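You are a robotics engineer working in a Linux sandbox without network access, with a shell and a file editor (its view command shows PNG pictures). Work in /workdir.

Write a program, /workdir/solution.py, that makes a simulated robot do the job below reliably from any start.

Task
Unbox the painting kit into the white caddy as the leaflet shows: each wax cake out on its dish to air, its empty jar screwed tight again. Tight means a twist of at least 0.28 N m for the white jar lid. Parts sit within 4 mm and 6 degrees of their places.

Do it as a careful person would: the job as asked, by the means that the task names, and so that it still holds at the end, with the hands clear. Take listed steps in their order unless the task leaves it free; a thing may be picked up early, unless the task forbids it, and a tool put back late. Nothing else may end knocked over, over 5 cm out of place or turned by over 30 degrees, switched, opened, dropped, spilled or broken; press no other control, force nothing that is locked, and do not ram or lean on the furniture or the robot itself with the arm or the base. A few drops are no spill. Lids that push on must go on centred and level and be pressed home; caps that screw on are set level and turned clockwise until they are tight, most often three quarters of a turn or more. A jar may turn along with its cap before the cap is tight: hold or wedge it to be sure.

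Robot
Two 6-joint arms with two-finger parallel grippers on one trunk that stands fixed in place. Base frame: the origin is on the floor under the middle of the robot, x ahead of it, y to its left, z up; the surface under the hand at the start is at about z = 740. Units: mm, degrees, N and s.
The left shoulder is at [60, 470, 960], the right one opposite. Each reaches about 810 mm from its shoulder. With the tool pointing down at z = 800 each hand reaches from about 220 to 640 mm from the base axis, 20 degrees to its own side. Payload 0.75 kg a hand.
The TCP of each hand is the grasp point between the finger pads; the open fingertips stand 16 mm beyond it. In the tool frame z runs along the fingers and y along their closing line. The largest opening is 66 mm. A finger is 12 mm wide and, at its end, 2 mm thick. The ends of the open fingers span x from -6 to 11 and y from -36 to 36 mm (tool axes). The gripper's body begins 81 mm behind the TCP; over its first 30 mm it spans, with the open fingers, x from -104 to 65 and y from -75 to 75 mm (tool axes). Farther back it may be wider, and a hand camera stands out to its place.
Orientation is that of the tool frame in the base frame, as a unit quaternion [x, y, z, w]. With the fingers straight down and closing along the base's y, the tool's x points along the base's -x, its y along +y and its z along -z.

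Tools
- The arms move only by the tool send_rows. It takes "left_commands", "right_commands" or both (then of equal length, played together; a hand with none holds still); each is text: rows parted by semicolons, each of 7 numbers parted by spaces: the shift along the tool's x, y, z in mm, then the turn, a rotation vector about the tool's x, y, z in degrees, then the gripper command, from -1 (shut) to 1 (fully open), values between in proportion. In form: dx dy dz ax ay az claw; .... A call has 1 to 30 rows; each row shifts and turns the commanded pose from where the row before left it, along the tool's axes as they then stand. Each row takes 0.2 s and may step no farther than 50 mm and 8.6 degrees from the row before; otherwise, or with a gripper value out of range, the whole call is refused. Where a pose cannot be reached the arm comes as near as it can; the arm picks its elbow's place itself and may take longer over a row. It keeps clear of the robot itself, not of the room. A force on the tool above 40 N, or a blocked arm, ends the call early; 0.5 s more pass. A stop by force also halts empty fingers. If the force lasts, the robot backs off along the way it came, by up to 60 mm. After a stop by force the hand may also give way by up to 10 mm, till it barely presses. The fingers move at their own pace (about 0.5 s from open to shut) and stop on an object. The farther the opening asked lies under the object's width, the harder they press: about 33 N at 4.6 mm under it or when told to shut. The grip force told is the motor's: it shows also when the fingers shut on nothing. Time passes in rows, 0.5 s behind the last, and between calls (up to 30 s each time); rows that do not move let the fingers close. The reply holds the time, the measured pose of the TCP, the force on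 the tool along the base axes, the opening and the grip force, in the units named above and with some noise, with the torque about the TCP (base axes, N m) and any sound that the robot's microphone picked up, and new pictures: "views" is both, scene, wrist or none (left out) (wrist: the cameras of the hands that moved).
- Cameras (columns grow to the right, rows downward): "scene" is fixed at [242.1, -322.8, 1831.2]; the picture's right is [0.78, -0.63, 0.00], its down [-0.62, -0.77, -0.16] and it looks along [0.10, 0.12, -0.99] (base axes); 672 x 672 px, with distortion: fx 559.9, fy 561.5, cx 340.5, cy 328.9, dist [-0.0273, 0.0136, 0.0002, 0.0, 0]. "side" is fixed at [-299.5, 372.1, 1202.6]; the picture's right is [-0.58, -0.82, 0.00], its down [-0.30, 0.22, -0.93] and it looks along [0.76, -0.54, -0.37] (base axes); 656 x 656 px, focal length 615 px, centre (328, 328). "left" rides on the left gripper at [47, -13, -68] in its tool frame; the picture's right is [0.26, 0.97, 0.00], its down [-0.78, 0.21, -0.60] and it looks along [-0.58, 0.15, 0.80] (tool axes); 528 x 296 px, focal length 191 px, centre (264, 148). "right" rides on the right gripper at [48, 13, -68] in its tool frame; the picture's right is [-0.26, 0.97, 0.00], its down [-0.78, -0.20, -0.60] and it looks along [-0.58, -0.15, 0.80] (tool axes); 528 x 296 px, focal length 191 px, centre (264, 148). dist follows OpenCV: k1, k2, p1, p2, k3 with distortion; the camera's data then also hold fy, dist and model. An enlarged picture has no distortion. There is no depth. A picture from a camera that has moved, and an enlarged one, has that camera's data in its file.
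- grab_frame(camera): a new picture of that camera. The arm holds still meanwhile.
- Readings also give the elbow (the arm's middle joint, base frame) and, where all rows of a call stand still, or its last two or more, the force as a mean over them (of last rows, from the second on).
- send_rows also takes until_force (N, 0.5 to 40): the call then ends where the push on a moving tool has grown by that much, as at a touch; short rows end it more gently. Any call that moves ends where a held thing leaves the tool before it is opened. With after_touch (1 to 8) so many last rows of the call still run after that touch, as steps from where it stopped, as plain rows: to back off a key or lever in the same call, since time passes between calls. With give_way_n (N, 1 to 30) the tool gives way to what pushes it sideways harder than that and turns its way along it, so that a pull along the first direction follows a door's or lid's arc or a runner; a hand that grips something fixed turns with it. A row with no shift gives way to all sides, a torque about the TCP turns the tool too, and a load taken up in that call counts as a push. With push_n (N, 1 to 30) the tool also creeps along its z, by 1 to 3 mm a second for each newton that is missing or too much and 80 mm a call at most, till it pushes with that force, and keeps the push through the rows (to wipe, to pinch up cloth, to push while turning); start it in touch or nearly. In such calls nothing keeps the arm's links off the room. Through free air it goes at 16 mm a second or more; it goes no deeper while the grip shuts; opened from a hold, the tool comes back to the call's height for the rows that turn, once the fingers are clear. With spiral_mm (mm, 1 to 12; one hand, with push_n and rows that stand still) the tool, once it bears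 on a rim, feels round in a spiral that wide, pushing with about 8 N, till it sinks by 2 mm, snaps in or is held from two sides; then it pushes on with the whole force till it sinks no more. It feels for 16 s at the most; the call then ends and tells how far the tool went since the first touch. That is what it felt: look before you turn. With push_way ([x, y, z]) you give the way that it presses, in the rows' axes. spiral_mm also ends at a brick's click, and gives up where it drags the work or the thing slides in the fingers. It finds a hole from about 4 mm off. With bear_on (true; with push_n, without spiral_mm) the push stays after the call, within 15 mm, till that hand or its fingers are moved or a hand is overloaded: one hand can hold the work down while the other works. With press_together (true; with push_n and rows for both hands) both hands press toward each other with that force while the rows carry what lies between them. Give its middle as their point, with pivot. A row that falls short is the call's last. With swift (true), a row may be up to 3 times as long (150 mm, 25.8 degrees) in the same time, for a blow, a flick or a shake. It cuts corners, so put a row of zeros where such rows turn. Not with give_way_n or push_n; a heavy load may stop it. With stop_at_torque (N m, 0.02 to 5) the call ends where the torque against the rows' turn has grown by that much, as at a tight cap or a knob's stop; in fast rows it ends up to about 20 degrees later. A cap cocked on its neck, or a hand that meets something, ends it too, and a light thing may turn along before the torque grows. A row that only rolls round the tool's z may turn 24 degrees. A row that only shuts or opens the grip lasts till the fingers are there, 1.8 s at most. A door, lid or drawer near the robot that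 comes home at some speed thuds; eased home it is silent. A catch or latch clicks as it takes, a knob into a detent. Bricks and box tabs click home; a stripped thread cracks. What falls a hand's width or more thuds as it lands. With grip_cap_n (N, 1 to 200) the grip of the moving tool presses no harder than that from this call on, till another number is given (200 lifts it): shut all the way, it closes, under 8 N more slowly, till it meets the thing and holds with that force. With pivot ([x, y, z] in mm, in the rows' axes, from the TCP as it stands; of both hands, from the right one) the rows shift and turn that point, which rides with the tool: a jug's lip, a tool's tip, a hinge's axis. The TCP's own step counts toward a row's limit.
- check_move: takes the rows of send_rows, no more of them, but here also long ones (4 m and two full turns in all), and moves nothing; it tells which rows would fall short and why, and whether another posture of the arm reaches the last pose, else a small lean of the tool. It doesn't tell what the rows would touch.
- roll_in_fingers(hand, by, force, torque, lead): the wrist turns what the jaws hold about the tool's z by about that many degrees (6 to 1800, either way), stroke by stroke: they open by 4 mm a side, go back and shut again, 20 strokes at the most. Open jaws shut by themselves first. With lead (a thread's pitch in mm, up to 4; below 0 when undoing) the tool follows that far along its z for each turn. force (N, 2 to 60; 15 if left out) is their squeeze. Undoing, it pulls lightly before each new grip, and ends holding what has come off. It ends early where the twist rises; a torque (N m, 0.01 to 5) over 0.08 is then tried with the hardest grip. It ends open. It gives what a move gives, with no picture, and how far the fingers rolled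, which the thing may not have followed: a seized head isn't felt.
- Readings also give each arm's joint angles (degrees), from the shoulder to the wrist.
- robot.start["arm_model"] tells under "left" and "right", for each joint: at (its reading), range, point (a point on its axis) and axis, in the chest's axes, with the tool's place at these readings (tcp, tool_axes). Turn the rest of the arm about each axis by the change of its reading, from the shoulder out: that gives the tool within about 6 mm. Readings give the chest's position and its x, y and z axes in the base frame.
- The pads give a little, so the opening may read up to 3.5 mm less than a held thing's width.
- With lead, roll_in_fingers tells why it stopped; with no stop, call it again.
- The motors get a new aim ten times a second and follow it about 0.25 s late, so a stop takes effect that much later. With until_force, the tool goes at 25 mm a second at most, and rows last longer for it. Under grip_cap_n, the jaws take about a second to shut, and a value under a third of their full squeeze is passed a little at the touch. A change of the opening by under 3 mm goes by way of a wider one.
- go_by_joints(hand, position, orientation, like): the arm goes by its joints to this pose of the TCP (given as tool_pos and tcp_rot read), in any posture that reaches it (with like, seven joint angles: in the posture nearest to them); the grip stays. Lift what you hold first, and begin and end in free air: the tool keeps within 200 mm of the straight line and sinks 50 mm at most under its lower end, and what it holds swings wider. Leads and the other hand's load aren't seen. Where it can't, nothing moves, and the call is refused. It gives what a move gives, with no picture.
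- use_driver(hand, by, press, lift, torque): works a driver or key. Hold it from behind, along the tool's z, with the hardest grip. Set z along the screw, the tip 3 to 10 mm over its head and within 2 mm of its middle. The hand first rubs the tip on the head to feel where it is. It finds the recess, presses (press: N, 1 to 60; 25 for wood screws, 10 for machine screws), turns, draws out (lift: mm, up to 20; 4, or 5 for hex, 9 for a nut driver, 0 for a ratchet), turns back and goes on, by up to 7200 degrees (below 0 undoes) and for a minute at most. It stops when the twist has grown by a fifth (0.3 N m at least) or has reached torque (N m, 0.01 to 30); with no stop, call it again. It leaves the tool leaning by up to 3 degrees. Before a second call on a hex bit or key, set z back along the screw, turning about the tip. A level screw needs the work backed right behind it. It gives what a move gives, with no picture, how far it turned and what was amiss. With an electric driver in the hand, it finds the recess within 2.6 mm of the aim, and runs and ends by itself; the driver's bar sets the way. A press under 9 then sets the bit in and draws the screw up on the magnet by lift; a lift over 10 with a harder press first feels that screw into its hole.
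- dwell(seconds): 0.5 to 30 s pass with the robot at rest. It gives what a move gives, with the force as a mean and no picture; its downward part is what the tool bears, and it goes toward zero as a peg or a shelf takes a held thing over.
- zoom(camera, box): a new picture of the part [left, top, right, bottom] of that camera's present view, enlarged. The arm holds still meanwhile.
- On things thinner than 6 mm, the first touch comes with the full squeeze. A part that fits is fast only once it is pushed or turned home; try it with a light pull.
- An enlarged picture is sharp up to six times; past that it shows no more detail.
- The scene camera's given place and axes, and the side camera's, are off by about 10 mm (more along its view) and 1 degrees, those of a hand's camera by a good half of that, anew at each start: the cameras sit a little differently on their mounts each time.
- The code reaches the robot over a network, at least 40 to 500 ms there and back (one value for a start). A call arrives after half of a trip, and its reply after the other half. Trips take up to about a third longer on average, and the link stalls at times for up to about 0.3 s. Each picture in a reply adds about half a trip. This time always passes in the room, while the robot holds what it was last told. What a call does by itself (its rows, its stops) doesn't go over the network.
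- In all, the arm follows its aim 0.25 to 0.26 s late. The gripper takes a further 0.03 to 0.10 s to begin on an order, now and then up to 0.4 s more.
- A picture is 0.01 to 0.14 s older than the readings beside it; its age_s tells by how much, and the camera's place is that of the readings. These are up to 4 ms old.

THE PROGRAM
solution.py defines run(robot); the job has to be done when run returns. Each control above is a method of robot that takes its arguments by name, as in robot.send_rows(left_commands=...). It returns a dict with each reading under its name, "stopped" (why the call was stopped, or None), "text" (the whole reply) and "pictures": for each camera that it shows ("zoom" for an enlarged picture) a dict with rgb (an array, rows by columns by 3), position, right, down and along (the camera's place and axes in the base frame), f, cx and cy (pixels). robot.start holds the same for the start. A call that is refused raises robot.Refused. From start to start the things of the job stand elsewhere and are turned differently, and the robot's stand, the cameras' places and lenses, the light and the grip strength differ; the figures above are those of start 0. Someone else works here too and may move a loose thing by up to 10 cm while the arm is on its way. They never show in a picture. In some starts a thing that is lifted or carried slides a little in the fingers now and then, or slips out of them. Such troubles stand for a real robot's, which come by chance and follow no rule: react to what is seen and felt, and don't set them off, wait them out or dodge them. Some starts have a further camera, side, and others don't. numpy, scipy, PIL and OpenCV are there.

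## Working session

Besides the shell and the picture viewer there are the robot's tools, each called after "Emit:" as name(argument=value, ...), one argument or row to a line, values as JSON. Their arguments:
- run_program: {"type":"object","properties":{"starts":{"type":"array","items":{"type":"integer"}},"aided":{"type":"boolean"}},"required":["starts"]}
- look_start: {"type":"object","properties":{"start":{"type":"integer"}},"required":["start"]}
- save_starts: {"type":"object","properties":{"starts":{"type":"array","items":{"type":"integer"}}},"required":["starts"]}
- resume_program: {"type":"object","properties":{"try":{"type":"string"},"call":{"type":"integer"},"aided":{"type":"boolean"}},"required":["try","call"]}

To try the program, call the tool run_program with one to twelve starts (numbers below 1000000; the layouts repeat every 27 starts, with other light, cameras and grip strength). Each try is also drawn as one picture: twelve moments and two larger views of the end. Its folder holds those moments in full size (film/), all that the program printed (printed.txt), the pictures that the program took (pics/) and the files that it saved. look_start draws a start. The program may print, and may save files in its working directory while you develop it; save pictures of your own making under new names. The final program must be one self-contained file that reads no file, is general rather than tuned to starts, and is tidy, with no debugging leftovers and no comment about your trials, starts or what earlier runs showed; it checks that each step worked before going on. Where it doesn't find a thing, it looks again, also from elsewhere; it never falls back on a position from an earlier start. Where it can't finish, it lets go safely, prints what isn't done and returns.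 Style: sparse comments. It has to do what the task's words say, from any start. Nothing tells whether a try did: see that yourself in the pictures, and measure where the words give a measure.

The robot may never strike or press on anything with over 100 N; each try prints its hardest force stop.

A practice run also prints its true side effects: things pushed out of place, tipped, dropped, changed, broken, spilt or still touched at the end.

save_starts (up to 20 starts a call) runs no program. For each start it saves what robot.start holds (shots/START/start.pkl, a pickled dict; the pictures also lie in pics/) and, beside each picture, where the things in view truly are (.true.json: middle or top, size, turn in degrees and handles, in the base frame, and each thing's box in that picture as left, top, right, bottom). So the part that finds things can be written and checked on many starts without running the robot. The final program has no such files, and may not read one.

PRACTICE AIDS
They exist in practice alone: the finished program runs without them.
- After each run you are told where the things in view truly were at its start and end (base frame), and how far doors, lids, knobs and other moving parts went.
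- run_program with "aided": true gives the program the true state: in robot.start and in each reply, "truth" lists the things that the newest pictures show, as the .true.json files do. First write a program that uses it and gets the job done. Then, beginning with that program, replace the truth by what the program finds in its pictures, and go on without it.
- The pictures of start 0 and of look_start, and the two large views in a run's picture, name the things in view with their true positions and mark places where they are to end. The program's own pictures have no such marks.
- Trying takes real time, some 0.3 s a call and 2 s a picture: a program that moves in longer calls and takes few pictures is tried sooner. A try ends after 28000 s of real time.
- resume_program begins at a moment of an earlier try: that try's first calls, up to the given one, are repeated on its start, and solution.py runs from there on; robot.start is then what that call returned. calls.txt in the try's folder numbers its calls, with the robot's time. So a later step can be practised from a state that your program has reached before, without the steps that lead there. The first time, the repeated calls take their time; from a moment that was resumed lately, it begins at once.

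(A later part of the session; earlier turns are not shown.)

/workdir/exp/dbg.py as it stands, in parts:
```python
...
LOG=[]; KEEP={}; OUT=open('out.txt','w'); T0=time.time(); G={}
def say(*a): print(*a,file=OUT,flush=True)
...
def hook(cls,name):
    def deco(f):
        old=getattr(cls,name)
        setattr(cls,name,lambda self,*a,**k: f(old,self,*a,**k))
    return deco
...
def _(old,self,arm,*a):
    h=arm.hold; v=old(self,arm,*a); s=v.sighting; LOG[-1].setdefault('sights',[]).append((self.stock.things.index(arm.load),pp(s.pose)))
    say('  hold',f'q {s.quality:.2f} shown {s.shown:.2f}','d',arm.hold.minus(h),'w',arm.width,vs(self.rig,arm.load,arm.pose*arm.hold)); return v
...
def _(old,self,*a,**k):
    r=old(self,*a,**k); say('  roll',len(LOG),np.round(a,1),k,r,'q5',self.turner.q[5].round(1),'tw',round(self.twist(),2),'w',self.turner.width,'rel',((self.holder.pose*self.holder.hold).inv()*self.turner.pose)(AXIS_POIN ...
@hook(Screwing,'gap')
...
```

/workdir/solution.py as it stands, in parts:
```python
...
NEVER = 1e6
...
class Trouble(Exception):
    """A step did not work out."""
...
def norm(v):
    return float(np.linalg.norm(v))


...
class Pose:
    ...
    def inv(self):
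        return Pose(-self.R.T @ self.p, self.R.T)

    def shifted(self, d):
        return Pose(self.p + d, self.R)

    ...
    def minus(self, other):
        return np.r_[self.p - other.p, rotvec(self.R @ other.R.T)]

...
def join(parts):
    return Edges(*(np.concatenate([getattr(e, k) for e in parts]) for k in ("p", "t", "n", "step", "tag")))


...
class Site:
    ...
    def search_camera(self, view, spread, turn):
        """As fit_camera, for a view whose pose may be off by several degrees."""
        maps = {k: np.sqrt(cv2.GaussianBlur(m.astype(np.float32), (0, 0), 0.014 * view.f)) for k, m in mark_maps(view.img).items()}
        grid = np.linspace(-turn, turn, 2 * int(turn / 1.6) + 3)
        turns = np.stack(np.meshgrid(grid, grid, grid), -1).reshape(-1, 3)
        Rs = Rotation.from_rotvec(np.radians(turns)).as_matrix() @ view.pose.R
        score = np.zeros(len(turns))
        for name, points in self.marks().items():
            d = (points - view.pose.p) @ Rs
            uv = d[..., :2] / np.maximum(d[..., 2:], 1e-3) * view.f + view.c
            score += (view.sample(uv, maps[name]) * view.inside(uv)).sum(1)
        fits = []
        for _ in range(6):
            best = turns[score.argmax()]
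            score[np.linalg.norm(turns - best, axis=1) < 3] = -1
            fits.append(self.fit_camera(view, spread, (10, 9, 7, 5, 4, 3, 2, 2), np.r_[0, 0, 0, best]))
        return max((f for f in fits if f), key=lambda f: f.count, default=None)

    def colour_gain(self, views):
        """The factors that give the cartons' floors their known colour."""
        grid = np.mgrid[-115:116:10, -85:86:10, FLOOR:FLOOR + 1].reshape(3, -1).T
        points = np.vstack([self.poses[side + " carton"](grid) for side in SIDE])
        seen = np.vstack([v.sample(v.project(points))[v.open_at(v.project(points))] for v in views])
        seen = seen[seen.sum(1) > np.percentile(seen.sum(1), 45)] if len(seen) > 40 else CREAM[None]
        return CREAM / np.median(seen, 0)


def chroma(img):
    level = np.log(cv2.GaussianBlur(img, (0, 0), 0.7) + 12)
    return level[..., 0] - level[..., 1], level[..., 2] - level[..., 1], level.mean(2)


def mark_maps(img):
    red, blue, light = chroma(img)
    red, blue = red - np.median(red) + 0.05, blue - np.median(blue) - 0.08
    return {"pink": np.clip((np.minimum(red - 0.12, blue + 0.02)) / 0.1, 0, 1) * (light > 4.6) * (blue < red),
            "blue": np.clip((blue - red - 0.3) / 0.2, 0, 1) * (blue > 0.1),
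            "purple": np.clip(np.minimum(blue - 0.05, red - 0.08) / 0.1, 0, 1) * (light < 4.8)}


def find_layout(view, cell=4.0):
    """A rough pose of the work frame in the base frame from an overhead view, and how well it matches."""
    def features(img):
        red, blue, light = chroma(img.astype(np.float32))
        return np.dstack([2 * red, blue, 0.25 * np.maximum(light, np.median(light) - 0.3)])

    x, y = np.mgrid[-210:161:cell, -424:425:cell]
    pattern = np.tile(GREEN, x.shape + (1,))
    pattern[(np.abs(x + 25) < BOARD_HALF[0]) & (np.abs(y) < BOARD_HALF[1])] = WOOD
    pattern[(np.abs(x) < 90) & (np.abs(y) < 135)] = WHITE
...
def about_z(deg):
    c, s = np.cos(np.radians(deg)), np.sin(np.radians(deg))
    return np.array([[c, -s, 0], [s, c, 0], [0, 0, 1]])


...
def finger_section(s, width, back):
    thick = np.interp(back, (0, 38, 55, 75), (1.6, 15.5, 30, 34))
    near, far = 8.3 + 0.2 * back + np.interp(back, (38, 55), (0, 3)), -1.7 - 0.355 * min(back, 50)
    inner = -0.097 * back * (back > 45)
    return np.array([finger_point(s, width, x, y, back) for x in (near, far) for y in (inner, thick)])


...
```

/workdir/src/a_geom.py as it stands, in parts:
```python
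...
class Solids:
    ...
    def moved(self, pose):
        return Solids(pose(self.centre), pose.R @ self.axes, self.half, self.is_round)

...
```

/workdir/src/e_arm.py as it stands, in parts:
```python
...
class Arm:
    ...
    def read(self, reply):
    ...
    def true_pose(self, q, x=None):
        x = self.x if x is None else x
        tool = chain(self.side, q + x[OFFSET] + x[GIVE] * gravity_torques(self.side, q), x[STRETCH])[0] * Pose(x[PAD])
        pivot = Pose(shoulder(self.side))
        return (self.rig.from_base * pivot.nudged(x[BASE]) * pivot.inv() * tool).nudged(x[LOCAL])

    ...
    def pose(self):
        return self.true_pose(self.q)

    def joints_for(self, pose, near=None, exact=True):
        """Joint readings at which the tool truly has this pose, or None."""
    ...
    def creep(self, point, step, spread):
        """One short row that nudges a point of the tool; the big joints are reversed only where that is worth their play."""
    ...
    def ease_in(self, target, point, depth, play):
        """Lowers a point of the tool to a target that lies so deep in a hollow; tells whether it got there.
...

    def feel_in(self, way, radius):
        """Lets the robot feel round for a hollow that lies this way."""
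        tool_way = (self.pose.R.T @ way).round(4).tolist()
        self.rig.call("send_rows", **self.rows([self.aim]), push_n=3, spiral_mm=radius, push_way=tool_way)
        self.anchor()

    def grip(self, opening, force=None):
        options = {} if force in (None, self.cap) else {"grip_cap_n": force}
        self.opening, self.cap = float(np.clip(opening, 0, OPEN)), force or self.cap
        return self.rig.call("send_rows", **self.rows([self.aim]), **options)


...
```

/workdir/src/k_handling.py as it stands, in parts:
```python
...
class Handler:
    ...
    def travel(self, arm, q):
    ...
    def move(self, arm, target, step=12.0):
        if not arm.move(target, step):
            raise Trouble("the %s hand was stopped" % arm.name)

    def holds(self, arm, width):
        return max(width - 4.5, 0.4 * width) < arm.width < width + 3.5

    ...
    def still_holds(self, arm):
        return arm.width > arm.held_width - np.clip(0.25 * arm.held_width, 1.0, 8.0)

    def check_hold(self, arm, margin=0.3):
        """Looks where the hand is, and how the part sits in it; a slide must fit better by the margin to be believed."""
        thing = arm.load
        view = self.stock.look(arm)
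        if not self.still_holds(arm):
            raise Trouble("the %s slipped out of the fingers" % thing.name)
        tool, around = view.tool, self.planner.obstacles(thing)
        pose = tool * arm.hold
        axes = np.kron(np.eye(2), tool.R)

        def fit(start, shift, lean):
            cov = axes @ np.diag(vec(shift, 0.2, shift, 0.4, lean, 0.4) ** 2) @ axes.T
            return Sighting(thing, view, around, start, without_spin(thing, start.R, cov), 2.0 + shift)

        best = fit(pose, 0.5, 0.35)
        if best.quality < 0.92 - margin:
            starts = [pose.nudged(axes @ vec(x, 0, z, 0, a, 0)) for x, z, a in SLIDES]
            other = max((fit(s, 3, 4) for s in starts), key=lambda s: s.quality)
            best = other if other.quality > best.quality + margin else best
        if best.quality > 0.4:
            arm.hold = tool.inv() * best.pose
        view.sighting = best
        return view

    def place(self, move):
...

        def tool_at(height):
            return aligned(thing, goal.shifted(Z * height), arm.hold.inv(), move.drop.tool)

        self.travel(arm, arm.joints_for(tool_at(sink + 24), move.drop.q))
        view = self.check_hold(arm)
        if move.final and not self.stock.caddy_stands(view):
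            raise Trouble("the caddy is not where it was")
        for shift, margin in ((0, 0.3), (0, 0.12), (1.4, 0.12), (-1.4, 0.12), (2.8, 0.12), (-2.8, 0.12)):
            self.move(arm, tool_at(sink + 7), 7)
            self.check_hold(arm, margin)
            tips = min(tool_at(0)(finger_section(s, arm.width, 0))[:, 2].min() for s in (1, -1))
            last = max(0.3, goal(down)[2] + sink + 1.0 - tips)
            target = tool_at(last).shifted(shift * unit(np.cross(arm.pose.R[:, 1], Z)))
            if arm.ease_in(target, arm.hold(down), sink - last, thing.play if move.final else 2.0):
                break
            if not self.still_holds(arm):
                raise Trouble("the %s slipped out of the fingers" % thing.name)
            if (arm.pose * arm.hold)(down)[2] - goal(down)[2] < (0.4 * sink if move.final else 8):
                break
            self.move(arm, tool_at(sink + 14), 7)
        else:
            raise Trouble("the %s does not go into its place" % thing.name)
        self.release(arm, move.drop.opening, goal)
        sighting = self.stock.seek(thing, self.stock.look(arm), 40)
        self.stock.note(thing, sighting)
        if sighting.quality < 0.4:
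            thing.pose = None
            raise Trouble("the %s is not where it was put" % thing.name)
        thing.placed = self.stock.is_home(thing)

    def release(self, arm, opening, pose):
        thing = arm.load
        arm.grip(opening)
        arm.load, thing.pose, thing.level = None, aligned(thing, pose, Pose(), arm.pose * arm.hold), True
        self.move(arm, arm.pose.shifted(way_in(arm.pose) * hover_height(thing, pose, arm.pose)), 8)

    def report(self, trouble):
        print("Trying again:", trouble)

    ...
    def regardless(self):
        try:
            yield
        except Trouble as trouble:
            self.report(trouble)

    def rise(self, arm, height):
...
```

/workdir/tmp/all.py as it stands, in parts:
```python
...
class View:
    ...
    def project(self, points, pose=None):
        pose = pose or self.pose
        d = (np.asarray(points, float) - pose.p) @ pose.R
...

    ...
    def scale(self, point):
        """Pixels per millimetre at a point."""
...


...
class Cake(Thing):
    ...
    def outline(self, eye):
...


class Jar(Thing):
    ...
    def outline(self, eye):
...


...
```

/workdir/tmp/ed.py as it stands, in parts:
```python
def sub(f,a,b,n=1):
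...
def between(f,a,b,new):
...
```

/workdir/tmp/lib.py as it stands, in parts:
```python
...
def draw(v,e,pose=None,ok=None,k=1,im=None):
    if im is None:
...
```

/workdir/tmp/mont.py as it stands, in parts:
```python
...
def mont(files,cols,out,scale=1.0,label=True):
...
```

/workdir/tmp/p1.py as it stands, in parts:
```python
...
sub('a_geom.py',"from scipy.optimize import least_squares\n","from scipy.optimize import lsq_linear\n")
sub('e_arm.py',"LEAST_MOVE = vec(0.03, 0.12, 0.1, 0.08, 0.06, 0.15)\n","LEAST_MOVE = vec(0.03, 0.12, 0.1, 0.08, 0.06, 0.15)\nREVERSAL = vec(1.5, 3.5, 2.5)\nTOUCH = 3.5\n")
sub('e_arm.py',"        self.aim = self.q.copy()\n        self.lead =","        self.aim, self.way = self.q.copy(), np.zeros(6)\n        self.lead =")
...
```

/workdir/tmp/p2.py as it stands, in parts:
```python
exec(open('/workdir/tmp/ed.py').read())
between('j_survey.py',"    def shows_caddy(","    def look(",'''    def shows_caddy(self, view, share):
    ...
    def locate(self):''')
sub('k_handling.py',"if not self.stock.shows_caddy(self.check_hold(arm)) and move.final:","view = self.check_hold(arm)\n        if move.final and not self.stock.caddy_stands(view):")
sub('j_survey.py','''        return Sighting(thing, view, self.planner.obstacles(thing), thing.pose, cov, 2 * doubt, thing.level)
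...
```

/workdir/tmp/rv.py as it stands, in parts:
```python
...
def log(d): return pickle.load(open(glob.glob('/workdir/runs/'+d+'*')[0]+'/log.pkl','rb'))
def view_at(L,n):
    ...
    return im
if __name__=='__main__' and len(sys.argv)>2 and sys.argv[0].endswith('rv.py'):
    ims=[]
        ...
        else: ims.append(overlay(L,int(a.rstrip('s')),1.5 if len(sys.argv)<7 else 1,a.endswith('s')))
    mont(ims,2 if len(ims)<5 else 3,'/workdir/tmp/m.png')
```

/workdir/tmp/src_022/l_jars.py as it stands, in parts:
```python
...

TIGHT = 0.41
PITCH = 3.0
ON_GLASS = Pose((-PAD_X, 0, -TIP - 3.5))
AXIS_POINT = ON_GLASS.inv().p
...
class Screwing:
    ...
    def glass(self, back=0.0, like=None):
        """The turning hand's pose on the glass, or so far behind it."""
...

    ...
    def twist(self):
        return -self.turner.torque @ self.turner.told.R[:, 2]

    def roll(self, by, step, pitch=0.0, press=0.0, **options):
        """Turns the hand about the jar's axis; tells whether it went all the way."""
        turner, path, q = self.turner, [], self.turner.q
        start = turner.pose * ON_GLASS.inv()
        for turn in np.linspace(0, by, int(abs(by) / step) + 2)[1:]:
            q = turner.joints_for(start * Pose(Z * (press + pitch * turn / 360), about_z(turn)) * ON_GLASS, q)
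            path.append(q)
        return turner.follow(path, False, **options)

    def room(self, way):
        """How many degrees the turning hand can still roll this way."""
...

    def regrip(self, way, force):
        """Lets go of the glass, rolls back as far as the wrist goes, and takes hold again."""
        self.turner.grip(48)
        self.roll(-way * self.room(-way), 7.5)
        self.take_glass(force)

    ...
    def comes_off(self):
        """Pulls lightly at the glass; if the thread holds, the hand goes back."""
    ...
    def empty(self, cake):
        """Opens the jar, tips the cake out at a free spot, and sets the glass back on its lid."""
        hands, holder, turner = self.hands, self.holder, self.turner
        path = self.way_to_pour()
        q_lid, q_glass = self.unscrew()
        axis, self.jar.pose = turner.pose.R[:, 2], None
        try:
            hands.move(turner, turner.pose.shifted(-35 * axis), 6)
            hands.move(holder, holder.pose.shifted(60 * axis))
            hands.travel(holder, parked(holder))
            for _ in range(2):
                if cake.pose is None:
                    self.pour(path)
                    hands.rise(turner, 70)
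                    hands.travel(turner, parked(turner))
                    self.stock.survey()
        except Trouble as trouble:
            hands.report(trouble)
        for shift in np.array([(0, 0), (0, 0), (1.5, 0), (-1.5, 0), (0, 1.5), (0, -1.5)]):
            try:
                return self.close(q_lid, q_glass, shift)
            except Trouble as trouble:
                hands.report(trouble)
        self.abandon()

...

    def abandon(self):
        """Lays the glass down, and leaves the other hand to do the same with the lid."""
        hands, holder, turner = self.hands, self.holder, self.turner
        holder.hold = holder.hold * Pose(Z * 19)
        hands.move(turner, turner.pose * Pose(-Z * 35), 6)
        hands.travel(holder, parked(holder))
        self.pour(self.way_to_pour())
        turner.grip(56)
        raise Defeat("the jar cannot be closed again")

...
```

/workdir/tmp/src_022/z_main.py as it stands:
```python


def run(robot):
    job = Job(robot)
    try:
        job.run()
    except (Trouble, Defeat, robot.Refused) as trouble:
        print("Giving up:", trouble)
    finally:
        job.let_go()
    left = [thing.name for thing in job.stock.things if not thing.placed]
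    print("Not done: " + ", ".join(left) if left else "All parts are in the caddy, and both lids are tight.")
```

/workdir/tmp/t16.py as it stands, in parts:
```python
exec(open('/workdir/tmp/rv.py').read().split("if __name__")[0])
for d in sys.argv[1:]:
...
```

```bash
cd /workdir && cat > tmp/p3.py <<'E'
exec(open('/workdir/tmp/ed.py').read())
between('k_handling.py',"        for shift, margin in (","        self.release(",'''        for attempt in range(4):
            self.move(arm, tool_at(sink + 7), 7)
            self.check_hold(arm, 0.12 if attempt else 0.3)
            tips = min(tool_at(0)(finger_section(s, arm.width, 0))[:, 2].min() for s in (1, -1))
            last = max(0.3, goal(down)[2] + sink + 1.0 - tips)
            way_down = tool_at(last), arm.hold(down), sink - last, thing.play if move.final else 2.0
            if arm.ease_in(*way_down):
                break
            if sink > 4 and (attempt or thing.half < 50) and self.still_holds(arm):
                arm.feel_in(-Z)
                if arm.ease_in(*way_down):
                    break
            if not self.still_holds(arm):
                raise Trouble("the %s slipped out of the fingers" % thing.name)
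            if (arm.pose * arm.hold)(down)[2] - goal(down)[2] < (0.4 * sink if move.final else 8):
                break
            self.move(arm, tool_at(sink + 14), 7)
        else:
            raise Trouble("the %s does not go into its place" % thing.name)
''')
sub('e_arm.py',"def feel_in(self, way, radius):","def feel_in(self, way):")
sub('e_arm.py',"spiral_mm=radius","spiral_mm=4")
sub('l_jars.py',"TIGHT = 0.41","TIGHT = 0.39")
sub('l_jars.py','''        return -self.turner.torque @ self.turner.told.R[:, 2]
''','''        """The torque between the hands, as the mean of what both arms read."""
        return (self.holder.torque - self.turner.torque) @ self.turner.told.R[:, 2] / 2
''')
sub('l_jars.py','''    def roll(self, by, step, pitch=0.0, press=0.0, **options):''','''    def roll(self, by, step, pitch=0.0, start=None, **options):''')
sub('l_jars.py',"start = turner.pose * ON_GLASS.inv()","start = (start or turner.pose) * ON_GLASS.inv()")
sub('l_jars.py',"Pose(Z * (press + pitch * turn / 360), about_z(turn))","Pose(Z * pitch * turn / 360, about_z(turn))")
sub('l_jars.py','''        self.turner.grip(48)
        self.roll(-way * self.room(-way), 7.5)
''','''        self.turner.grip(50)
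        self.roll(-way * self.room(-way), 7.5, start=self.glass(3))
''')
between('l_jars.py',"        for shift in np.array([(0, 0)","    def abandon(",'''        for _ in range(6):
            with hands.regardless():
                return self.close(q_lid, q_glass)
        self.abandon()

    def engage(self, seat):
        """Guides the glass into its lid; seat is the turning hand's pose there, in the other hand's frame."""
        turner, point, before, stalls = self.turner, AXIS_POINT + Z * 12, NEVER, 0
        for _ in range(22):
            miss, axis = turner.miss(self.holder.pose * seat, point), turner.pose.R[:, 2]
            left = miss[:3] @ axis
            if left < 0.7:
                return
            off = miss[:3] - left * axis
            advance = min(left + 0.5, 2.0) if norm(off) < 1.0 or not 6 < left < 9 else 0.2
            stalls, before = stalls + (advance > 1) if before - left < 0.4 else 0, left
            if stalls > 2:
                break
            turner.creep(point, np.r_[0.8 * off + advance * axis, 0.4 * miss[3:]], (0.45, 0.45, 0.6))
        turner.feel_in(axis)

    def close(self, q_lid, q_glass):
        """Sets the glass on its lid, and turns it till the thread holds."""
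        hands, holder, turner = self.hands, self.holder, self.turner
        if norm(holder.q - q_lid) > 10:
            hands.travel(holder, q_lid)
        seat = holder.true_pose(q_lid).inv() * turner.true_pose(q_glass)
        if norm(turner.q[:5] - q_glass[:5]) > 15:
            hands.travel(turner, turner.joints_for(holder.pose * seat * Pose(-Z * 70), q_glass))
        hands.move(turner, holder.pose * seat * Pose(-Z * 15), 6)
        self.engage(seat)
        self.roll(self.room(1), 5, PITCH, turner.pose * Pose(Z * 3.5), stop_at_torque=0.25)
        if self.comes_off():
            self.roll(-self.room(-1), 7.5, start=turner.pose * Pose(-Z * 5))
            raise Trouble("the lid's thread did not catch")

''')
sub('l_jars.py','''        try:
            hands.move(turner, turner.pose.shifted(-35 * axis), 6)''','''        with hands.regardless():
            hands.move(turner, turner.pose.shifted(-35 * axis), 6)''')
sub('l_jars.py','''        except Trouble as trouble:
            hands.report(trouble)
        for _ in range(6):''','''        for _ in range(6):''')
sub('k_handling.py',"        view.sighting = best\n","        self.last_hold = best\n")
sub('/workdir/exp/dbg.py',"s=v.sighting;","s=self.last_hold;")
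open('/workdir/exp/dbg.py','a').write('''
@hook(Screwing,'engage')
def _(old,self,seat):
    n=len(LOG); old(self,seat); k=self.turner.name; h=self.holder.name
    say('  engage',' '.join('(%.1f %.1f %.1f)'%tuple(((Pose(*e['pose'][h])*seat).inv()*Pose(*e['pose'][k]))(AXIS_POINT+Z*12)-AXIS_POINT-Z*12) for e in LOG[n-1:]))
@hook(Arm,'feel_in')
def _(old,self,way):
    t=self.rig.time; b=self.pose; old(self,way); say('  FELT',round(self.rig.time-t),self.pose.minus(b),self.force)
''')
E
python3 tmp/p3.py; sed -n '/def empty/,/def engage/p' src/l_jars.py; ./build.sh src/z_main.py exp/dbg.py exp/full.py && python3 -c "import ast;ast.parse(open('solution.py').read())"
cat > tmp/s.sh <<'E'
#!/bin/bash
# s.sh RUNPREFIX: short digest of each try
for d in /workdir/runs/$1*; do echo "== $(basename $d) $(tail -1 $d/printed.txt | cut -c1-100)"; grep -h "^TROUBLE\|^   !\|CRASH\|Error\|^END\|FELT\|ease False\|=> down\|NOT FIXED\|engage" $d/out.txt | sed 's/; the commanded pose.*//' | cut -c1-${2:-170}; done
E
chmod +x tmp/s.sh
```

```text
    def empty(self, cake):
        """Opens the jar, tips the cake out at a free spot, and sets the glass back on its lid."""
        hands, holder, turner = self.hands, self.holder, self.turner
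        path = self.way_to_pour()
        q_lid, q_glass = self.unscrew()
        axis, self.jar.pose = turner.pose.R[:, 2], None
        with hands.regardless():
            hands.move(turner, turner.pose.shifted(-35 * axis), 6)
            hands.move(holder, holder.pose.shifted(60 * axis))
            hands.travel(holder, parked(holder))
            for _ in range(2):
                if cake.pose is None:
                    self.pour(path)
                    hands.rise(turner, 70)
                    hands.travel(turner, parked(turner))
                    self.stock.survey()
        for _ in range(6):
            with hands.regardless():
                return self.close(q_lid, q_glass)
        self.abandon()

    def engage(self, seat):
```

Emit:
run_program(
  starts=[29,31,39,45],
  aided=true,
)

```text
start 29: the program ran to its end; ended at 432 s after 216 calls; force stops 0; side effects: none; picture: runs/024_start29/film.png
truly, at the start (base frame, mm): wax jar middle [321.0, 178.0, 767.0], turned 61.0 degrees; pink wax cake middle [315.0, 275.0, 758.0], turned -90.0 degrees; lilac sorting tray middle [415.0, 168.0, 761.0], turned 90.0 degrees; pink placing pen middle [377.0, -283.0, 778.0], turned 90.0 degrees; pink drill tube middle [545.0, -215.0, 776.0], turned 161.0 degrees; wax jar middle [291.0, 36.0, 763.0], turned -109.0 degrees; blue wax cake middle [320.0, 178.0, 762.0], turned -18.0 degrees; lilac sorting tray middle [492.0, 243.0, 761.0], turned 78.0 degrees; blue placing pen middle [377.0, -393.0, 778.0], turned 90.0 degrees; blue drill tube middle [569.0, -342.0, 767.0], turned -141.0 degrees; guarded tweezers middle [377.0, -337.0, 774.0], turned 90.0 degrees; white jar lid middle [321.0, 178.0, 778.0], turned 61.0 degrees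; white jar lid middle [291.0, 36.0, 774.0], turned -109.0 degrees; white desk caddy middle [420.0, -55.0, 775.0], turned -90.0 degrees; purple kit carton middle [395.0, 227.0, 759.0], turned -90.0 degrees; unboxing project board middle [395.0, -55.0, 744.0], turned -90.0 degrees
truly, at the end (base frame, mm): wax jar middle [321.0, 178.0, 767.0], turned 47.0 degrees; pink wax cake middle [360.0, -19.0, 766.0], turned 142.0 degrees; lilac sorting tray middle [415.0, 168.0, 761.0], turned 90.0 degrees; pink placing pen middle [377.0, -283.0, 778.0], turned 90.0 degrees; pink drill tube middle [545.0, -215.0, 776.0], turned 161.0 degrees; wax jar middle [309.0, 282.0, 767.0], turned 39.0 degrees; blue wax cake middle [287.0, -8.0, 754.0], turned 25.0 degrees; lilac sorting tray middle [492.0, 243.0, 761.0], turned 78.0 degrees; blue placing pen middle [377.0, -393.0, 778.0], turned 90.0 degrees; blue drill tube middle [569.0, -342.0, 767.0], turned -141.0 degrees; guarded tweezers middle [377.0, -337.0, 774.0], turned 90.0 degrees; white jar lid middle [321.0, 178.0, 779.0], turned 13.0 degrees; white jar lid middle [309.0, 282.0, 778.0], turned 39.0 degrees; purple kit carton middle [395.0, 227.0, 759.0], turned -90.0 degrees; upturned carton top middle [395.0, -337.0, 763.0], turned -90.0 degrees; unboxing project board middle [395.0, -55.0, 744.0], turned -90.0 degrees
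CRASH

start 31: the program ran to its end; ended at 1052 s after 546 calls; force stops 0; side effects: none; picture: runs/024_start31/film.png
truly, at the start (base frame, mm): wax jar middle [385.0, 310.0, 759.0], turned -109.0 degrees; pink wax cake middle [366.0, 223.0, 758.0], turned -91.0 degrees; lilac sorting tray middle [395.0, 215.0, 768.0], turned -136.0 degrees; pink placing pen middle [427.0, -332.0, 778.0], turned 90.0 degrees; pink drill tube middle [526.0, -380.0, 780.0], turned 55.0 degrees; wax jar middle [312.0, -47.0, 763.0], turned -47.0 degrees; blue wax cake middle [365.0, 129.0, 758.0], turned -90.0 degrees; lilac sorting tray middle [530.0, 177.0, 761.0], turned -90.0 degrees; blue placing pen middle [427.0, -442.0, 778.0], turned 90.0 degrees; blue drill tube middle [453.0, -295.0, 780.0], turned -112.0 degrees; guarded tweezers middle [427.0, -387.0, 774.0], turned 90.0 degrees; white jar lid middle [385.0, 313.0, 769.0], turned -109.0 degrees; white jar lid middle [312.0, -47.0, 774.0], turned -47.0 degrees; white desk caddy middle [470.0, -105.0, 775.0], turned -90.0 degrees; unboxing project board middle [445.0, -105.0, 744.0], turned -90.0 degrees; upturned carton top middle [445.0, -387.0, 763.0], turned -90.0 degrees
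truly, at the end (base frame, mm): wax jar middle [409.0, 1.0, 771.0], turned 132.0 degrees; pink wax cake middle [408.0, -68.0, 766.0], turned 104.0 degrees; lilac sorting tray middle [468.0, -167.0, 768.0], turned -90.0 degrees; pink placing pen middle [536.0, -52.0, 817.0], turned -88.0 degrees; pink drill tube middle [535.0, 0.0, 803.0], turned 1.0 degrees; wax jar middle [410.0, -210.0, 771.0], turned 42.0 degrees; blue wax cake middle [408.0, -141.0, 766.0], turned -21.0 degrees; lilac sorting tray middle [468.0, -42.0, 768.0], turned -90.0 degrees; blue placing pen middle [535.0, -157.0, 817.0], turned 10.0 degrees; blue drill tube middle [536.0, -210.0, 803.0], turned -91.0 degrees; guarded tweezers middle [535.0, -105.0, 817.0], turned -91.0 degrees; white jar lid middle [409.0, 1.0, 782.0], turned 132.0 degrees; white jar lid middle [410.0, -210.0, 782.0], turned 42.0 degrees
Not done: blue pen

start 39: the program ran to its end; ended at 771 s after 456 calls; force stops 0; side effects: none; picture: runs/024_start39/film.png
truly, at the start (base frame, mm): wax jar middle [667.0, 142.0, 760.0], turned 176.0 degrees; pink wax cake middle [414.0, 228.0, 758.0], turned -86.0 degrees; lilac sorting tray middle [500.0, 177.0, 761.0], turned -90.0 degrees; pink placing pen middle [477.0, -332.0, 778.0], turned 90.0 degrees; pink drill tube middle [390.0, -201.0, 776.0], turned 119.0 degrees; wax jar middle [419.0, 189.0, 773.0], turned -176.0 degrees; blue wax cake middle [415.0, 129.0, 758.0], turned -90.0 degrees; lilac sorting tray middle [580.0, 177.0, 761.0], turned -90.0 degrees; blue placing pen middle [477.0, -442.0, 778.0], turned 90.0 degrees; blue drill tube middle [388.0, -397.0, 780.0], turned -176.0 degrees; guarded tweezers middle [477.0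, -387.0, 774.0], turned 90.0 degrees; white jar lid middle [671.0, 142.0, 770.0], turned 176.0 degrees; white jar lid middle [422.0, 179.0, 775.0], turned -176.0 degrees; upturned carton top middle [495.0, -387.0, 763.0], turned -90.0 degrees; unboxing project board middle [495.0, -105.0, 744.0], turned -90.0 degrees; purple kit carton middle [495.0, 177.0, 759.0], turned -90.0 degrees
truly, at the end (base frame, mm): wax jar middle [459.0, -211.0, 771.0], turned -1.0 degrees; pink wax cake middle [459.0, -69.0, 766.0], turned -53.0 degrees; lilac sorting tray middle [518.0, -167.0, 768.0], turned -90.0 degrees; pink placing pen middle [586.0, -52.0, 817.0], turned -89.0 degrees; pink drill tube middle [585.0, 1.0, 803.0], turned -98.0 degrees; wax jar middle [458.0, 1.0, 771.0], turned -132.0 degrees; blue wax cake middle [460.0, -141.0, 766.0], turned -170.0 degrees; lilac sorting tray middle [518.0, -44.0, 768.0], turned -90.0 degrees; blue placing pen middle [585.0, -157.0, 817.0], turned -106.0 degrees; blue drill tube middle [584.0, -210.0, 803.0], turned -73.0 degrees; guarded tweezers middle [585.0, -105.0, 817.0], turned -90.0 degrees; white jar lid middle [459.0, -211.0, 782.0], turned -1.0 degrees; white jar lid middle [458.0, 1.0, 782.0], turned -132.0 degrees
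All parts are in the caddy, and both lids are tight.

start 45: the program ran to its end; ended at 644 s after 408 calls; force stops 0; side effects: none; picture: runs/024_start45/film.png
truly, at the start (base frame, mm): wax jar middle [306.0, -105.0, 763.0], turned 57.0 degrees; pink wax cake middle [365.0, 225.0, 762.0], turned -90.0 degrees; lilac sorting tray middle [357.0, 213.0, 761.0], turned 80.0 degrees; pink placing pen middle [427.0, -333.0, 778.0], turned 90.0 degrees; pink drill tube middle [551.0, -360.0, 780.0], turned 76.0 degrees; wax jar middle [323.0, 14.0, 763.0], turned -123.0 degrees; blue wax cake middle [365.0, 129.0, 758.0], turned -90.0 degrees; lilac sorting tray middle [530.0, 177.0, 761.0], turned -90.0 degrees; blue placing pen middle [427.0, -443.0, 778.0], turned 90.0 degrees; blue drill tube middle [309.0, -213.0, 776.0], turned -78.0 degrees; guarded tweezers middle [427.0, -387.0, 774.0], turned 90.0 degrees; white jar lid middle [306.0, -105.0, 774.0], turned 57.0 degrees; white jar lid middle [323.0, 14.0, 774.0], turned -123.0 degrees; unboxing project board middle [445.0, -105.0, 744.0], turned -90.0 degrees; white desk caddy middle [470.0, -105.0, 775.0], turned -90.0 degrees; purple kit carton middle [445.0, 177.0, 759.0], turned -90.0 degrees
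truly, at the end (base frame, mm): wax jar middle [410.0, 1.0, 771.0], turned 10.0 degrees; pink wax cake middle [409.0, -68.0, 766.0], turned -173.0 degrees; lilac sorting tray middle [468.0, -42.0, 768.0], turned -90.0 degrees; pink placing pen middle [535.0, -53.0, 817.0], turned -90.0 degrees; pink drill tube middle [535.0, 1.0, 803.0], turned 174.0 degrees; wax jar middle [409.0, -210.0, 771.0], turned 52.0 degrees; blue wax cake middle [410.0, -140.0, 766.0], turned 163.0 degrees; lilac sorting tray middle [470.0, -166.0, 768.0], turned -90.0 degrees; blue placing pen middle [536.0, -157.0, 817.0], turned -128.0 degrees; blue drill tube middle [535.0, -210.0, 803.0], turned -69.0 degrees; guarded tweezers middle [536.0, -104.0, 817.0], turned -89.0 degrees; white jar lid middle [410.0, 1.0, 782.0], turned 10.0 degrees; white jar lid middle [409.0, -210.0, 782.0], turned 52.0 degrees
All parts are in the caddy, and both lids are tight.
```

```bash
cd /workdir && tmp/s.sh 024 260
```

```text
== 024_start29 CRASH
  => down [1.43 0.07 0.03]
  engage (-3.2 -1.4 -16.0) (-1.7 0.0 -13.8) (-0.2 1.8 -11.1) (0.4 -0.9 -8.8) (1.5 -0.3 -7.5) (1.4 -0.2 -7.3) (2.0 0.3 -6.5) (-0.1 0.3 -6.3) (0.0 0.7 -4.9) (0.3 0.1 -2.5) (0.2 0.0 0.1)
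CRASH 
AttributeError: 'float' object has no attribute 'p'
== 024_start31 Not done: blue pen
  => down [0.87 0.06 0.05]
  look 101 right NOT FIXED [0. 0. 0. 0. 0. 0.] F [0.1 0.2 2.1]
  look 145 left NOT FIXED [0. 0. 0. 0. 0. 0.] F [ 0.4 -1.5  2.5]
TROUBLE 257 Replan the blue tube is not where it was thought to be
  ease False (24.7, 0.8) (0.3 1.0 32.9 F0) (-0.5 0.2 29.2 F-2) (0.0 0.1 28.3 F-1) (-0.2 -0.4 25.6 F-1) (-0.6 -0.1 25.0 F-1) (-0.3 0.3 22.2 F-1) (0.4 0.6 20.7 F-2) (2.0 0.2 20.2 F7) (2.3 0.5 20.0 F14)
   ! 277 send_rows ['the right tool went since the first touch: [8.0, -4.8, 0.0]']
  FELT 13 [ 7.49 -5.05 -0.21 -0.1   0.77  0.96] [-0.1 -0.5  1. ]
  ease False (24.7, 0.8) (9.0 -4.6 19.7 F1) (10.1 -3.6 19.9 F6) (10.3 -3.5 19.9 F8) (10.4 -3.5 20.0 F8) (10.2 -3.3 19.8 F9) (9.9 -3.1 19.8 F9) (7.7 -1.9 19.3 F10) (7.7 -1.1 19.3 F17)
  ease False (24.7, 0.8) (0.0 -0.4 34.8 F0) (-0.3 -0.6 27.0 F2) (0.0 -0.2 24.3 F2) (-0.5 0.8 23.0 F2) (-0.5 0.9 22.1 F5) (2.9 0.5 22.4 F11)
   ! 294 send_rows ['the right tool went since the first touch: [-4.4, 1.1, -25.2]', 'stopped in row 1 (right hand): it sank and bears again, or is held from two sides
  FELT 19 [ -4.09   1.32 -25.32  -0.4   -0.57  -0.77] [-1.  -0.5 -0.6]
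TROUBLE 298 Trouble the blue tube is not where it was put
TROUBLE 367 Trouble the blue pen is not where it was put
END 1048.7 545 ['blue pen']
== 024_start39 All parts are in the caddy, and both lids are tight.
TROUBLE 23 Replan the pink wax cake is not where it was thought to be
TROUBLE 25 Replan the pink wax cake is not where it was thought to be
TROUBLE 27 Replan the pink wax cake is not where it was thought to be
TROUBLE 30 Replan the pink wax cake is not where it was thought to be
TROUBLE 33 Replan the pink wax cake is not where it was thought to be
TROUBLE 36 Replan the pink wax cake is not where it was thought to be
  => down [1.4  0.03 0.02]
  look 91 right NOT FIXED [0. 0. 0. 0. 0. 0.] F [1.1 0.7 0.9]
  look 146 left NOT FIXED [0. 0. 0. 0. 0. 0.] F [-7.1  3.   0.9]
  look 149 left NOT FIXED [0. 0. 0. 0. 0. 0.] F [-6.1  3.2  2.5]
  => down [0.33 0.06 0.09]
TROUBLE 213 Replan the lilac tray is not where it was thought to be
TROUBLE 216 Replan the lilac tray is not where it was thought to be
  => down [0.49 0.23 0.14]
  look 241 right NOT FIXED [0. 0. 0. 0. 0. 0.] F [-3.7 -5.6  1.9]
  => down [0.63 0.32 0.15]
  look 284 right NOT FIXED [0. 0. 0. 0. 0. 0.] F [-3.3 -4.   1.2]
  look 287 right NOT FIXED [0. 0. 0. 0. 0. 0.] F [-0.2 -1.4  2.8]
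END 769.0 454 []
== 024_start45 All parts are in the caddy, and both lids are tight.
  look 173 left NOT FIXED [0. 0. 0. 0. 0. 0.] F [-3.3  2.8  2.2]
  => down [0.29 0.37 0.14]
  look 318 right NOT FIXED [0. 0. 0. 0. 0. 0.] F [-1.3  0.3  2.2]
  ease False (43.7, 0.9) (-1.7 0.5 47.8 F0) (-2.2 -3.2 42.7 F1) (1.1 1.8 43.3 F2) (1.4 1.5 42.0 F3) (1.4 1.5 41.9 F5) (0.9 1.0 41.8 F5) (0.6 0.8 42.0 F7) (0.3 0.6 41.9 F8)
  ease False (43.7, 0.9) (2.1 0.8 54.7 F0) (-0.7 -2.3 43.6 F1) (-0.5 -1.6 42.8 F1) (-0.5 1.4 41.4 F2) (0.4 1.4 40.6 F1) (1.4 0.6 34.9 F1) (-0.3 -1.1 27.3 F1) (-0.2 -1.0 19.9 F2) (-0.0 -0.5 13.0 F2) (0.0 -0.2 5.7 F1) (0.6 0.1 2.8 F5) (1.8 0.5 2.4 F8) (2.0 0.6 2
   ! 391 send_rows ['the right tool went since the first touch: [-0.6, -0.2, -0.5]']
  FELT 18 [-0.64 -0.35 -0.18  0.04  1.67 -0.37] [-0.5 -0.3 -1. ]
END 641.6 407 []
```

```bash
cd /workdir && grep -A12 "^CRASH" runs/024_start29/out.txt | cut -c1-160; echo; awk '/^TROUBLE 257/{f=1} f{print} /^TROUBLE 298/{exit}' runs/024_start31/out.txt | grep -v "ease\|^   !" | cut -c1-170; grep -B12 -A14 "^TROUBLE 367" runs/024_start31/out.txt | cut -c1-200 | grep -v "^     [ljt]\|wax"
```

```text
CRASH 
    return _wrapit(obj, method, *args, **kwds)
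    result = getattr(arr, method)(*args, **kwds)
  File "solution.py", line 76, in __mul__
    return Pose(self.p + self.R @ other.p, self.R @ other.R)
                                  ^^^^^^^
AttributeError: 'float' object has no attribute 'p'

real 712.7917881011963

TROUBLE 257 Replan the blue tube is not where it was thought to be
TRANSFER 257 t 491.0 real 705 blue tube right 12 12 [ -17.16 -190.08  779.99] -> [  65. -105.  803.] final 0+0 q [  30.   26.  105.  -18.   45. -115.] [  33.   41.   73. 
  look 259 right  [ 0.39  0.34  0.54  0.13 -0.1  -0.13] F [-4.3 -2.2  0.2]
  seek blue tube q 0.94 shown 1.00 tint 0.65 [ -17.   -190.08  779.96] tilt 0.0 err [ 0.   -0.08 -0.04] true tilt 0 yaw -112.0 
  settle [-0.98 -0.47 -0.88] -> [-0.98 -0.47 -0.88 -0.14  0.24  0.17] 0.9 in 0 F [1.8 1.2 2.9]
  settle [-0.24 -0.08 -0.33] -> [-0.24 -0.08 -0.33 -0.11  0.19  0.44] 0.2 in 0 F [1.  0.8 1.5]
  look 262 right  [-0.04 -0.26 -0.21 -0.01 -0.01 -0.01] F [1.  0.8 1.5]
  seek blue tube q 0.93 shown 0.98 tint 0.60 [ -16.91 -190.08  779.79] tilt 0.0 err [ 0.09 -0.08 -0.21] true tilt 0 yaw -112.0 
  settle [-0.09  0.17 -0.29] -> [-0.09  0.17 -0.29 -0.08  0.22  0.45] 0.3 in 0 F [1.  0.8 1.5]
  grip 263 (0, 20) 23.9 19.6 F [-1.   0.6  3.6]
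  look 266 right  [-0.61  0.07 -0.57 -0.03  0.05  0.08] F [-3.9 -2.8 -0.4]
  hold q 0.85 shown 0.55 d [-5.06 -0.03  2.78 -0.05 -8.32 -0.02] w 23.9 [  59.98 -103.76  846.92] tilt 8.4 err [-4.02  0.24 -4.08] true tilt 0 yaw -94.0
  look 268 right  [ 0.26 -0.33  0.33  0.01 -0.06 -0.02] F [ 6.1  4.6 -1.3]
  hold q 0.75 shown 0.40 d [-0.34  0.01 -0.33  0.01  0.08  0.  ] w 23.9 [  65.6  -104.43  836.56] tilt 0.2 err [-4.4   0.57 -4.44] true tilt 8 yaw -93.0
  FELT 13 [ 7.49 -5.05 -0.21 -0.1   0.77  0.96] [-0.1 -0.5  1. ]
  look 288 right  [-0.07  0.13 -0.19  0.02 -0.07  0.01] F [ 1.2 -0.3  1.8]
  hold q 0.83 shown 0.45 d [ 1.51 -0.07 -3.14 -0.12 -0.56 -0.04] w 23.9 [  65.3  -105.12  837.93] tilt 0.7 err [-2.7   0.88 -2.07] true tilt 6 yaw -92.0
  FELT 19 [ -4.09   1.32 -25.32  -0.4   -0.57  -0.77] [-1.  -0.5 -0.6]
  grip 296 (37,) 37.0 0.0 F [-1.3 -1.   0.4]
  look 298 right  [-0.34 -0.14  0.34  0.04  0.02  0.01] F [ 0.   0.6 -3.5]
  seek blue tube q 0.14 shown 0.53 tint 0.37 [  70.55 -108.41  828.  ] tilt 0.0 err [ 4.55 -3.41 25.  ] true tilt 0 yaw -91.0 
TROUBLE 298 Trouble the blue tube is not where it was put
  look 344 right  [-0.08  0.11  0.3  -0.01 -0.01 -0.01] F [-2.   0.6  1.7]
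  seek blue pen q 0.74 shown 0.95 tint 0.78 [ -43.88 -337.49  777.76] tilt 90.0 err [-0.88  0.51 -0.24] true tilt 90 yaw 90.0 
  settle [-1.8  -0.18  1.11] -> [-0.41  0.73 -0.37 -0.19  0.3   0.33] 0.8 in 2 F [ 1.2 -1.3  2.1]
  grip 347 (0, 20) 8.4 23.3 F [0.5 0.7 1.3]
  look 352 right  [-0.12  0.   -0.3  -0.04  0.08 -0.09] F [-4.4 -1.9  0.5]
  hold q 0.66 shown 0.43 d [-0.03 -0.05 -0.1   0.01 -0.05  0.01] w 8.4 [ 64.01 -52.36 882.3 ] tilt 0.4 err [ 0.01 -0.36 -0.7 ] true tilt 0 yaw 10.0
  look 354 right  [ 0.06 -0.07 -0.15 -0.   -0.01 -0.01] F [2.  0.5 2.1]
  hold q 0.60 shown 0.36 d [-0.02 -0.03  0.04 -0.03 -0.02 -0.03] w 8.4 [ 65.2  -51.47 864.75] tilt 0.2 err [ 0.2  -0.47 -0.25] true tilt 0 yaw 10.0
  ease True (43.7, 1.5) (0.1 0.4 47.6 F0) (0.1 -0.2 45.4 F1) (-0.1 -0.4 43.5 F2) (0.3 -0.2 41.8 F1) (0.5 -0.2 40.2 F2) (-0.3 -0.7 32.5 F2) (-0.0 -0.0 25.3 F1) (0.5 0.4 18.3 F1) (0.5 0.2 11.9 F2) (-0.2
  grip 365 (22,) 22.3 0.0 F [2.  0.  1.3]
  look 367 right  [-0.08  0.04 -0.02  0.05  0.05 -0.03] F [ 5.1  1.4 -1.7]
  seek blue pen q 0.11 shown 0.35 tint 0.24 [ 65.1  -52.07 817.  ] tilt 0.0 err [ 0.1  -0.07 -0.  ] true tilt 0 yaw 10.0 
TROUBLE 367 Trouble the blue pen is not where it was put
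  grip 368 (32.3,) 32.3 0.1 F [ 0.2  0.1 -2.3]
SURVEY 379 t 686.5 C [ 470. -105.    0.] [('right carton', array([ -25.02, -282.87,    0.  ]))]
     pink tube [ 64.67 104.04 803.02] tilt 0.1 err [-0.33 -0.96  0.02] true tilt 0 yaw 1.0 placed
     blue tube [  65.55 -104.92  803.18] tilt 0.2 err [-0.45  0.08  0.18] true tilt 0 yaw -91.0 placed
     pink pen [ 66.7   53.25 817.12] tilt 0.2 err [0.7  0.25 0.12] true tilt 2 yaw -88.0 placed
     blue pen None 
SURVEY 387 t 686.5 C [ 470. -105.    0.] [('right carton', array([ -25.02, -282.87,    0.  ]))]
```

```bash
cd /workdir && awk '/^TRANSFER/{f=1} f{print} /^TROUBLE 36/{exit}' runs/024_start39/out.txt | grep "seek\|TRANSFER" | cut -c1-170; grep -B3 "^TROUBLE 21[36]" runs/024_start39/out.txt | grep "seek\|TRANSFER" | cut -c1-170; grep "^TRANSFER\|^SURVEY" runs/024_start31/out.txt | tail -22 | sed 's/ q \[.*//' | cut -c1-130
```

```text
TRANSFER 13 t 6.2 real 71 pink wax cake left 34 34 [-106.07  332.43  758.  ] -> [-61.  36. 766.] final 0+1 q [ 18.  35. 106.  48.  49.  56.] [ 50.  57.  58.  20.  34. 146
  seek pink wax cake q 0.80 shown 1.00 tint 0.75 [-104.42  331.68  761.24] tilt 11.8 err [ 1.58 -1.32  3.24] true tilt 0 yaw -86.0 LEANS
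TRANSFER 23 t 54.5 real 102 pink wax cake left 22 34 [-104.42  331.68  761.24] -> [-61.  36. 766.] final 0+1 q [ 24.  32. 106.  31.  43.  69.] [ 51.  56.  61.  19.  30. 1
  seek pink wax cake q 0.96 shown 1.00 tint 1.00 [-105.02  331.61  758.05] tilt 0.0 err [ 0.98 -1.39  0.05] true tilt 0 yaw -86.0 
TRANSFER 25 t 57.5 real 106 pink wax cake left 34 34 [-105.02  331.61  758.05] -> [-61.  36. 766.] final 0+1 q [ 19.  36. 106.  45.  48.  52.] [ 51.  56.  61.  19.  30. 1
  seek pink wax cake q 0.82 shown 1.00 tint 0.70 [-104.02  331.29  761.4 ] tilt 11.5 err [ 1.98 -1.71  3.4 ] true tilt 0 yaw -86.0 LEANS
TRANSFER 27 t 60.8 real 110 pink wax cake left 28 34 [-104.02  331.29  761.4 ] -> [-61.  36. 766.] final 1+1 q [ 46.  43.  87. -25.  67. -24.] [ 51.  56.  61.  19.  30. 1
  seek pink wax cake q 0.96 shown 1.00 tint 0.90 [-106.14  332.24  758.01] tilt 0.0 err [-0.14 -0.76  0.01] true tilt 0 yaw -86.0 
TRANSFER 30 t 69.5 real 118 pink wax cake left 34 34 [-106.14  332.24  758.01] -> [-61.  36. 766.] final 0+1 q [ 19.  35. 108.  47.  46.  53.] [ 51.  56.  61.  19.  30. 1
  seek pink wax cake q 0.82 shown 1.00 tint 0.88 [-104.27  331.62  761.25] tilt 12.3 err [ 1.73 -1.38  3.25] true tilt 0 yaw -86.0 LEANS
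TRANSFER 33 t 78.4 real 126 pink wax cake left 28 34 [-104.27  331.62  761.25] -> [-61.  36. 766.] final 1+1 q [ 46.  43.  87. -25.  67. -23.] [ 51.  56.  61.  19.  30. 1
  seek pink wax cake q 0.96 shown 1.00 tint 0.97 [-106.    332.27  757.99] tilt 0.0 err [-0.   -0.73 -0.01] true tilt 0 yaw -86.0 
TRANSFER 210 t 389.3 real 581 lilac tray left 15 15 [-20.08 281.95 761.  ] -> [-137.   90.  757.]  1+0 q [ 39.  55.  58. -13.  75. -49.] [ 54.  50.  69.  10.  48. 135.]
  seek lilac tray q 0.82 shown 0.42 tint 1.00 [-114.11  289.99  761.04] tilt 0.1 err [0.89 6.99 0.04] true tilt 0 yaw -90.0 
TRANSFER 213 t 400.1 real 595 lilac tray left 15 15 [-114.11  289.99  761.04] -> [-137.   90.  757.]  0+0 q [ 34.  30. 107.  20.  34. 106.] [ 54.  50.  69.  10.  48. 135.
  seek lilac tray q 0.99 shown 1.00 tint 1.00 [-113.94  283.11  761.02] tilt 0.0 err [1.06 0.11 0.02] true tilt 0 yaw -90.0 
SURVEY 12 t 6.5 C [ 470. -105.    0.] []
TRANSFER 12 t 6.5 real 74 lilac tray left 34 30 [-75.23 319.77 767.13] -> [-137.  -30.  757.]  1+1
TRANSFER 39 t 88.9 real 144 pink wax cake left 24 24 [-103.47  328.35  758.  ] -> [-61.  36. 766.] final 0+1
TRANSFER 62 t 132.4 real 192 blue wax cake right 34 34 [-104.94  233.99  757.99] -> [-61. -36. 766.] final 1+0
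TRANSFER 96 t 193.6 real 261 jar right 12 12 [-158.05   57.91  764.5 ] -> [ -61.  -105.   772.5] final 0+0
TRANSFER 139 t 274.9 real 397 jar left 7 24 [-84.82 414.97 760.21] -> [-61.  105.  772.5] final 0+0
TRANSFER 183 t 354.8 real 526 lilac tray left -25 -25 [ 59.97 281.92 761.  ] -> [ -1.  62. 768.] final 3+5
TRANSFER 203 t 386.3 real 570 lilac tray right 0 0 [-136.36  -30.59  756.94] -> [ -1. -62. 768.] final 0+0
TRANSFER 230 t 436.7 real 633 pink tube right 40 40 [  56.02 -274.94  780.  ] -> [ 65. 105. 803.] final 0+0
TRANSFER 253 t 474.6 real 689 blue tube right 27 12 [ -11.55 -192.25  783.48] -> [  65. -105.  803.] final 0+0
TRANSFER 257 t 491.0 real 705 blue tube right 12 12 [ -17.16 -190.08  779.99] -> [  65. -105.  803.] final 0+0
SURVEY 309 t 580.3 C [ 470. -105.    0.] []
TRANSFER 309 t 580.3 real 865 pink pen right -24 68 [ -42.89 -227.51  777.39] -> [ 65.  52. 817.] final 3+2
TRANSFER 337 t 626.9 real 918 blue pen right -46 45 [ -43.02 -337.63  777.39] -> [ 65. -52. 817.] final 8+0
SURVEY 379 t 686.5 C [ 470. -105.    0.] [('right carton', array([ -25.02, -282.87,    0.  ]))]
SURVEY 387 t 686.5 C [ 470. -105.    0.] [('right carton', array([ -25.02, -282.87,    0.  ]))]
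TRANSFER 415 t 781.2 real 1055 tweezers right -45 45 [ -42.86 -282.27  773.5 ] -> [ 65.   0. 817.] final 7+1
SURVEY 455 t 835.8 C [ 470. -105.    0.] [('right carton', array([ -25.02, -282.87,    0.  ]))]
SURVEY 463 t 835.8 C [ 470. -105.    0.] [('right carton', array([ -25.02, -282.87,    0.  ]))]
SURVEY 499 t 934.9 C [ 470. -105.    0.] [('right carton', array([ -25.02, -282.87,    0.  ]))]
SURVEY 507 t 934.9 C [ 470. -105.    0.] [('right carton', array([ -25.02, -282.87,    0.  ]))]
SURVEY 545 t 1048.7 C [ 470. -105.    0.] [('right carton', array([ -25.02, -282.87,    0.  ]))]
```

```bash
cd /workdir && sed -i 's/np.round(a,1),k,r,/np.round(a[:2],1),r,/' exp/dbg.py && cat > tmp/t17.py <<'E'
# crops round the sighted thing: t17.py RUN n n RUN n ...
exec(open('/workdir/tmp/rv.py').read().split("if __name__")[0])
ims=[]
for a in sys.argv[1:]:
    if 'start' in a: L=log(a); continue
    n=int(a); v,inv,e=view_at(L,n); i,p=e['sights'][0]; p=Pose(*p); th=inv.things[i]
    c=v.project(p.p); r=int(np.clip(v.scale(p.p)*(th.half+30),50,140)); k=185/r
    x0,y0=int(np.clip(c[0]-r,0,528-2*r)),int(np.clip(c[1]-r,0,296-2*r))
    for on in (0,1):
        im=draw(v,th.outline(p.inv()(v.pose.p)).moved(p) if on else np.zeros((0,3)),k=k)
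        im=np.ascontiguousarray(im[int(y0*k):int(y0*k)+368,int(x0*k):int(x0*k)+368]); cv2.putText(im,a,(25,20),0,0.7,(255,255,0),2); ims.append(im)
mont(ims,4,'/workdir/tmp/m.png')
E
python3 tmp/t17.py 024_start31 257 266 298 367 024_start39 23 213
```

```text
(no output)
```

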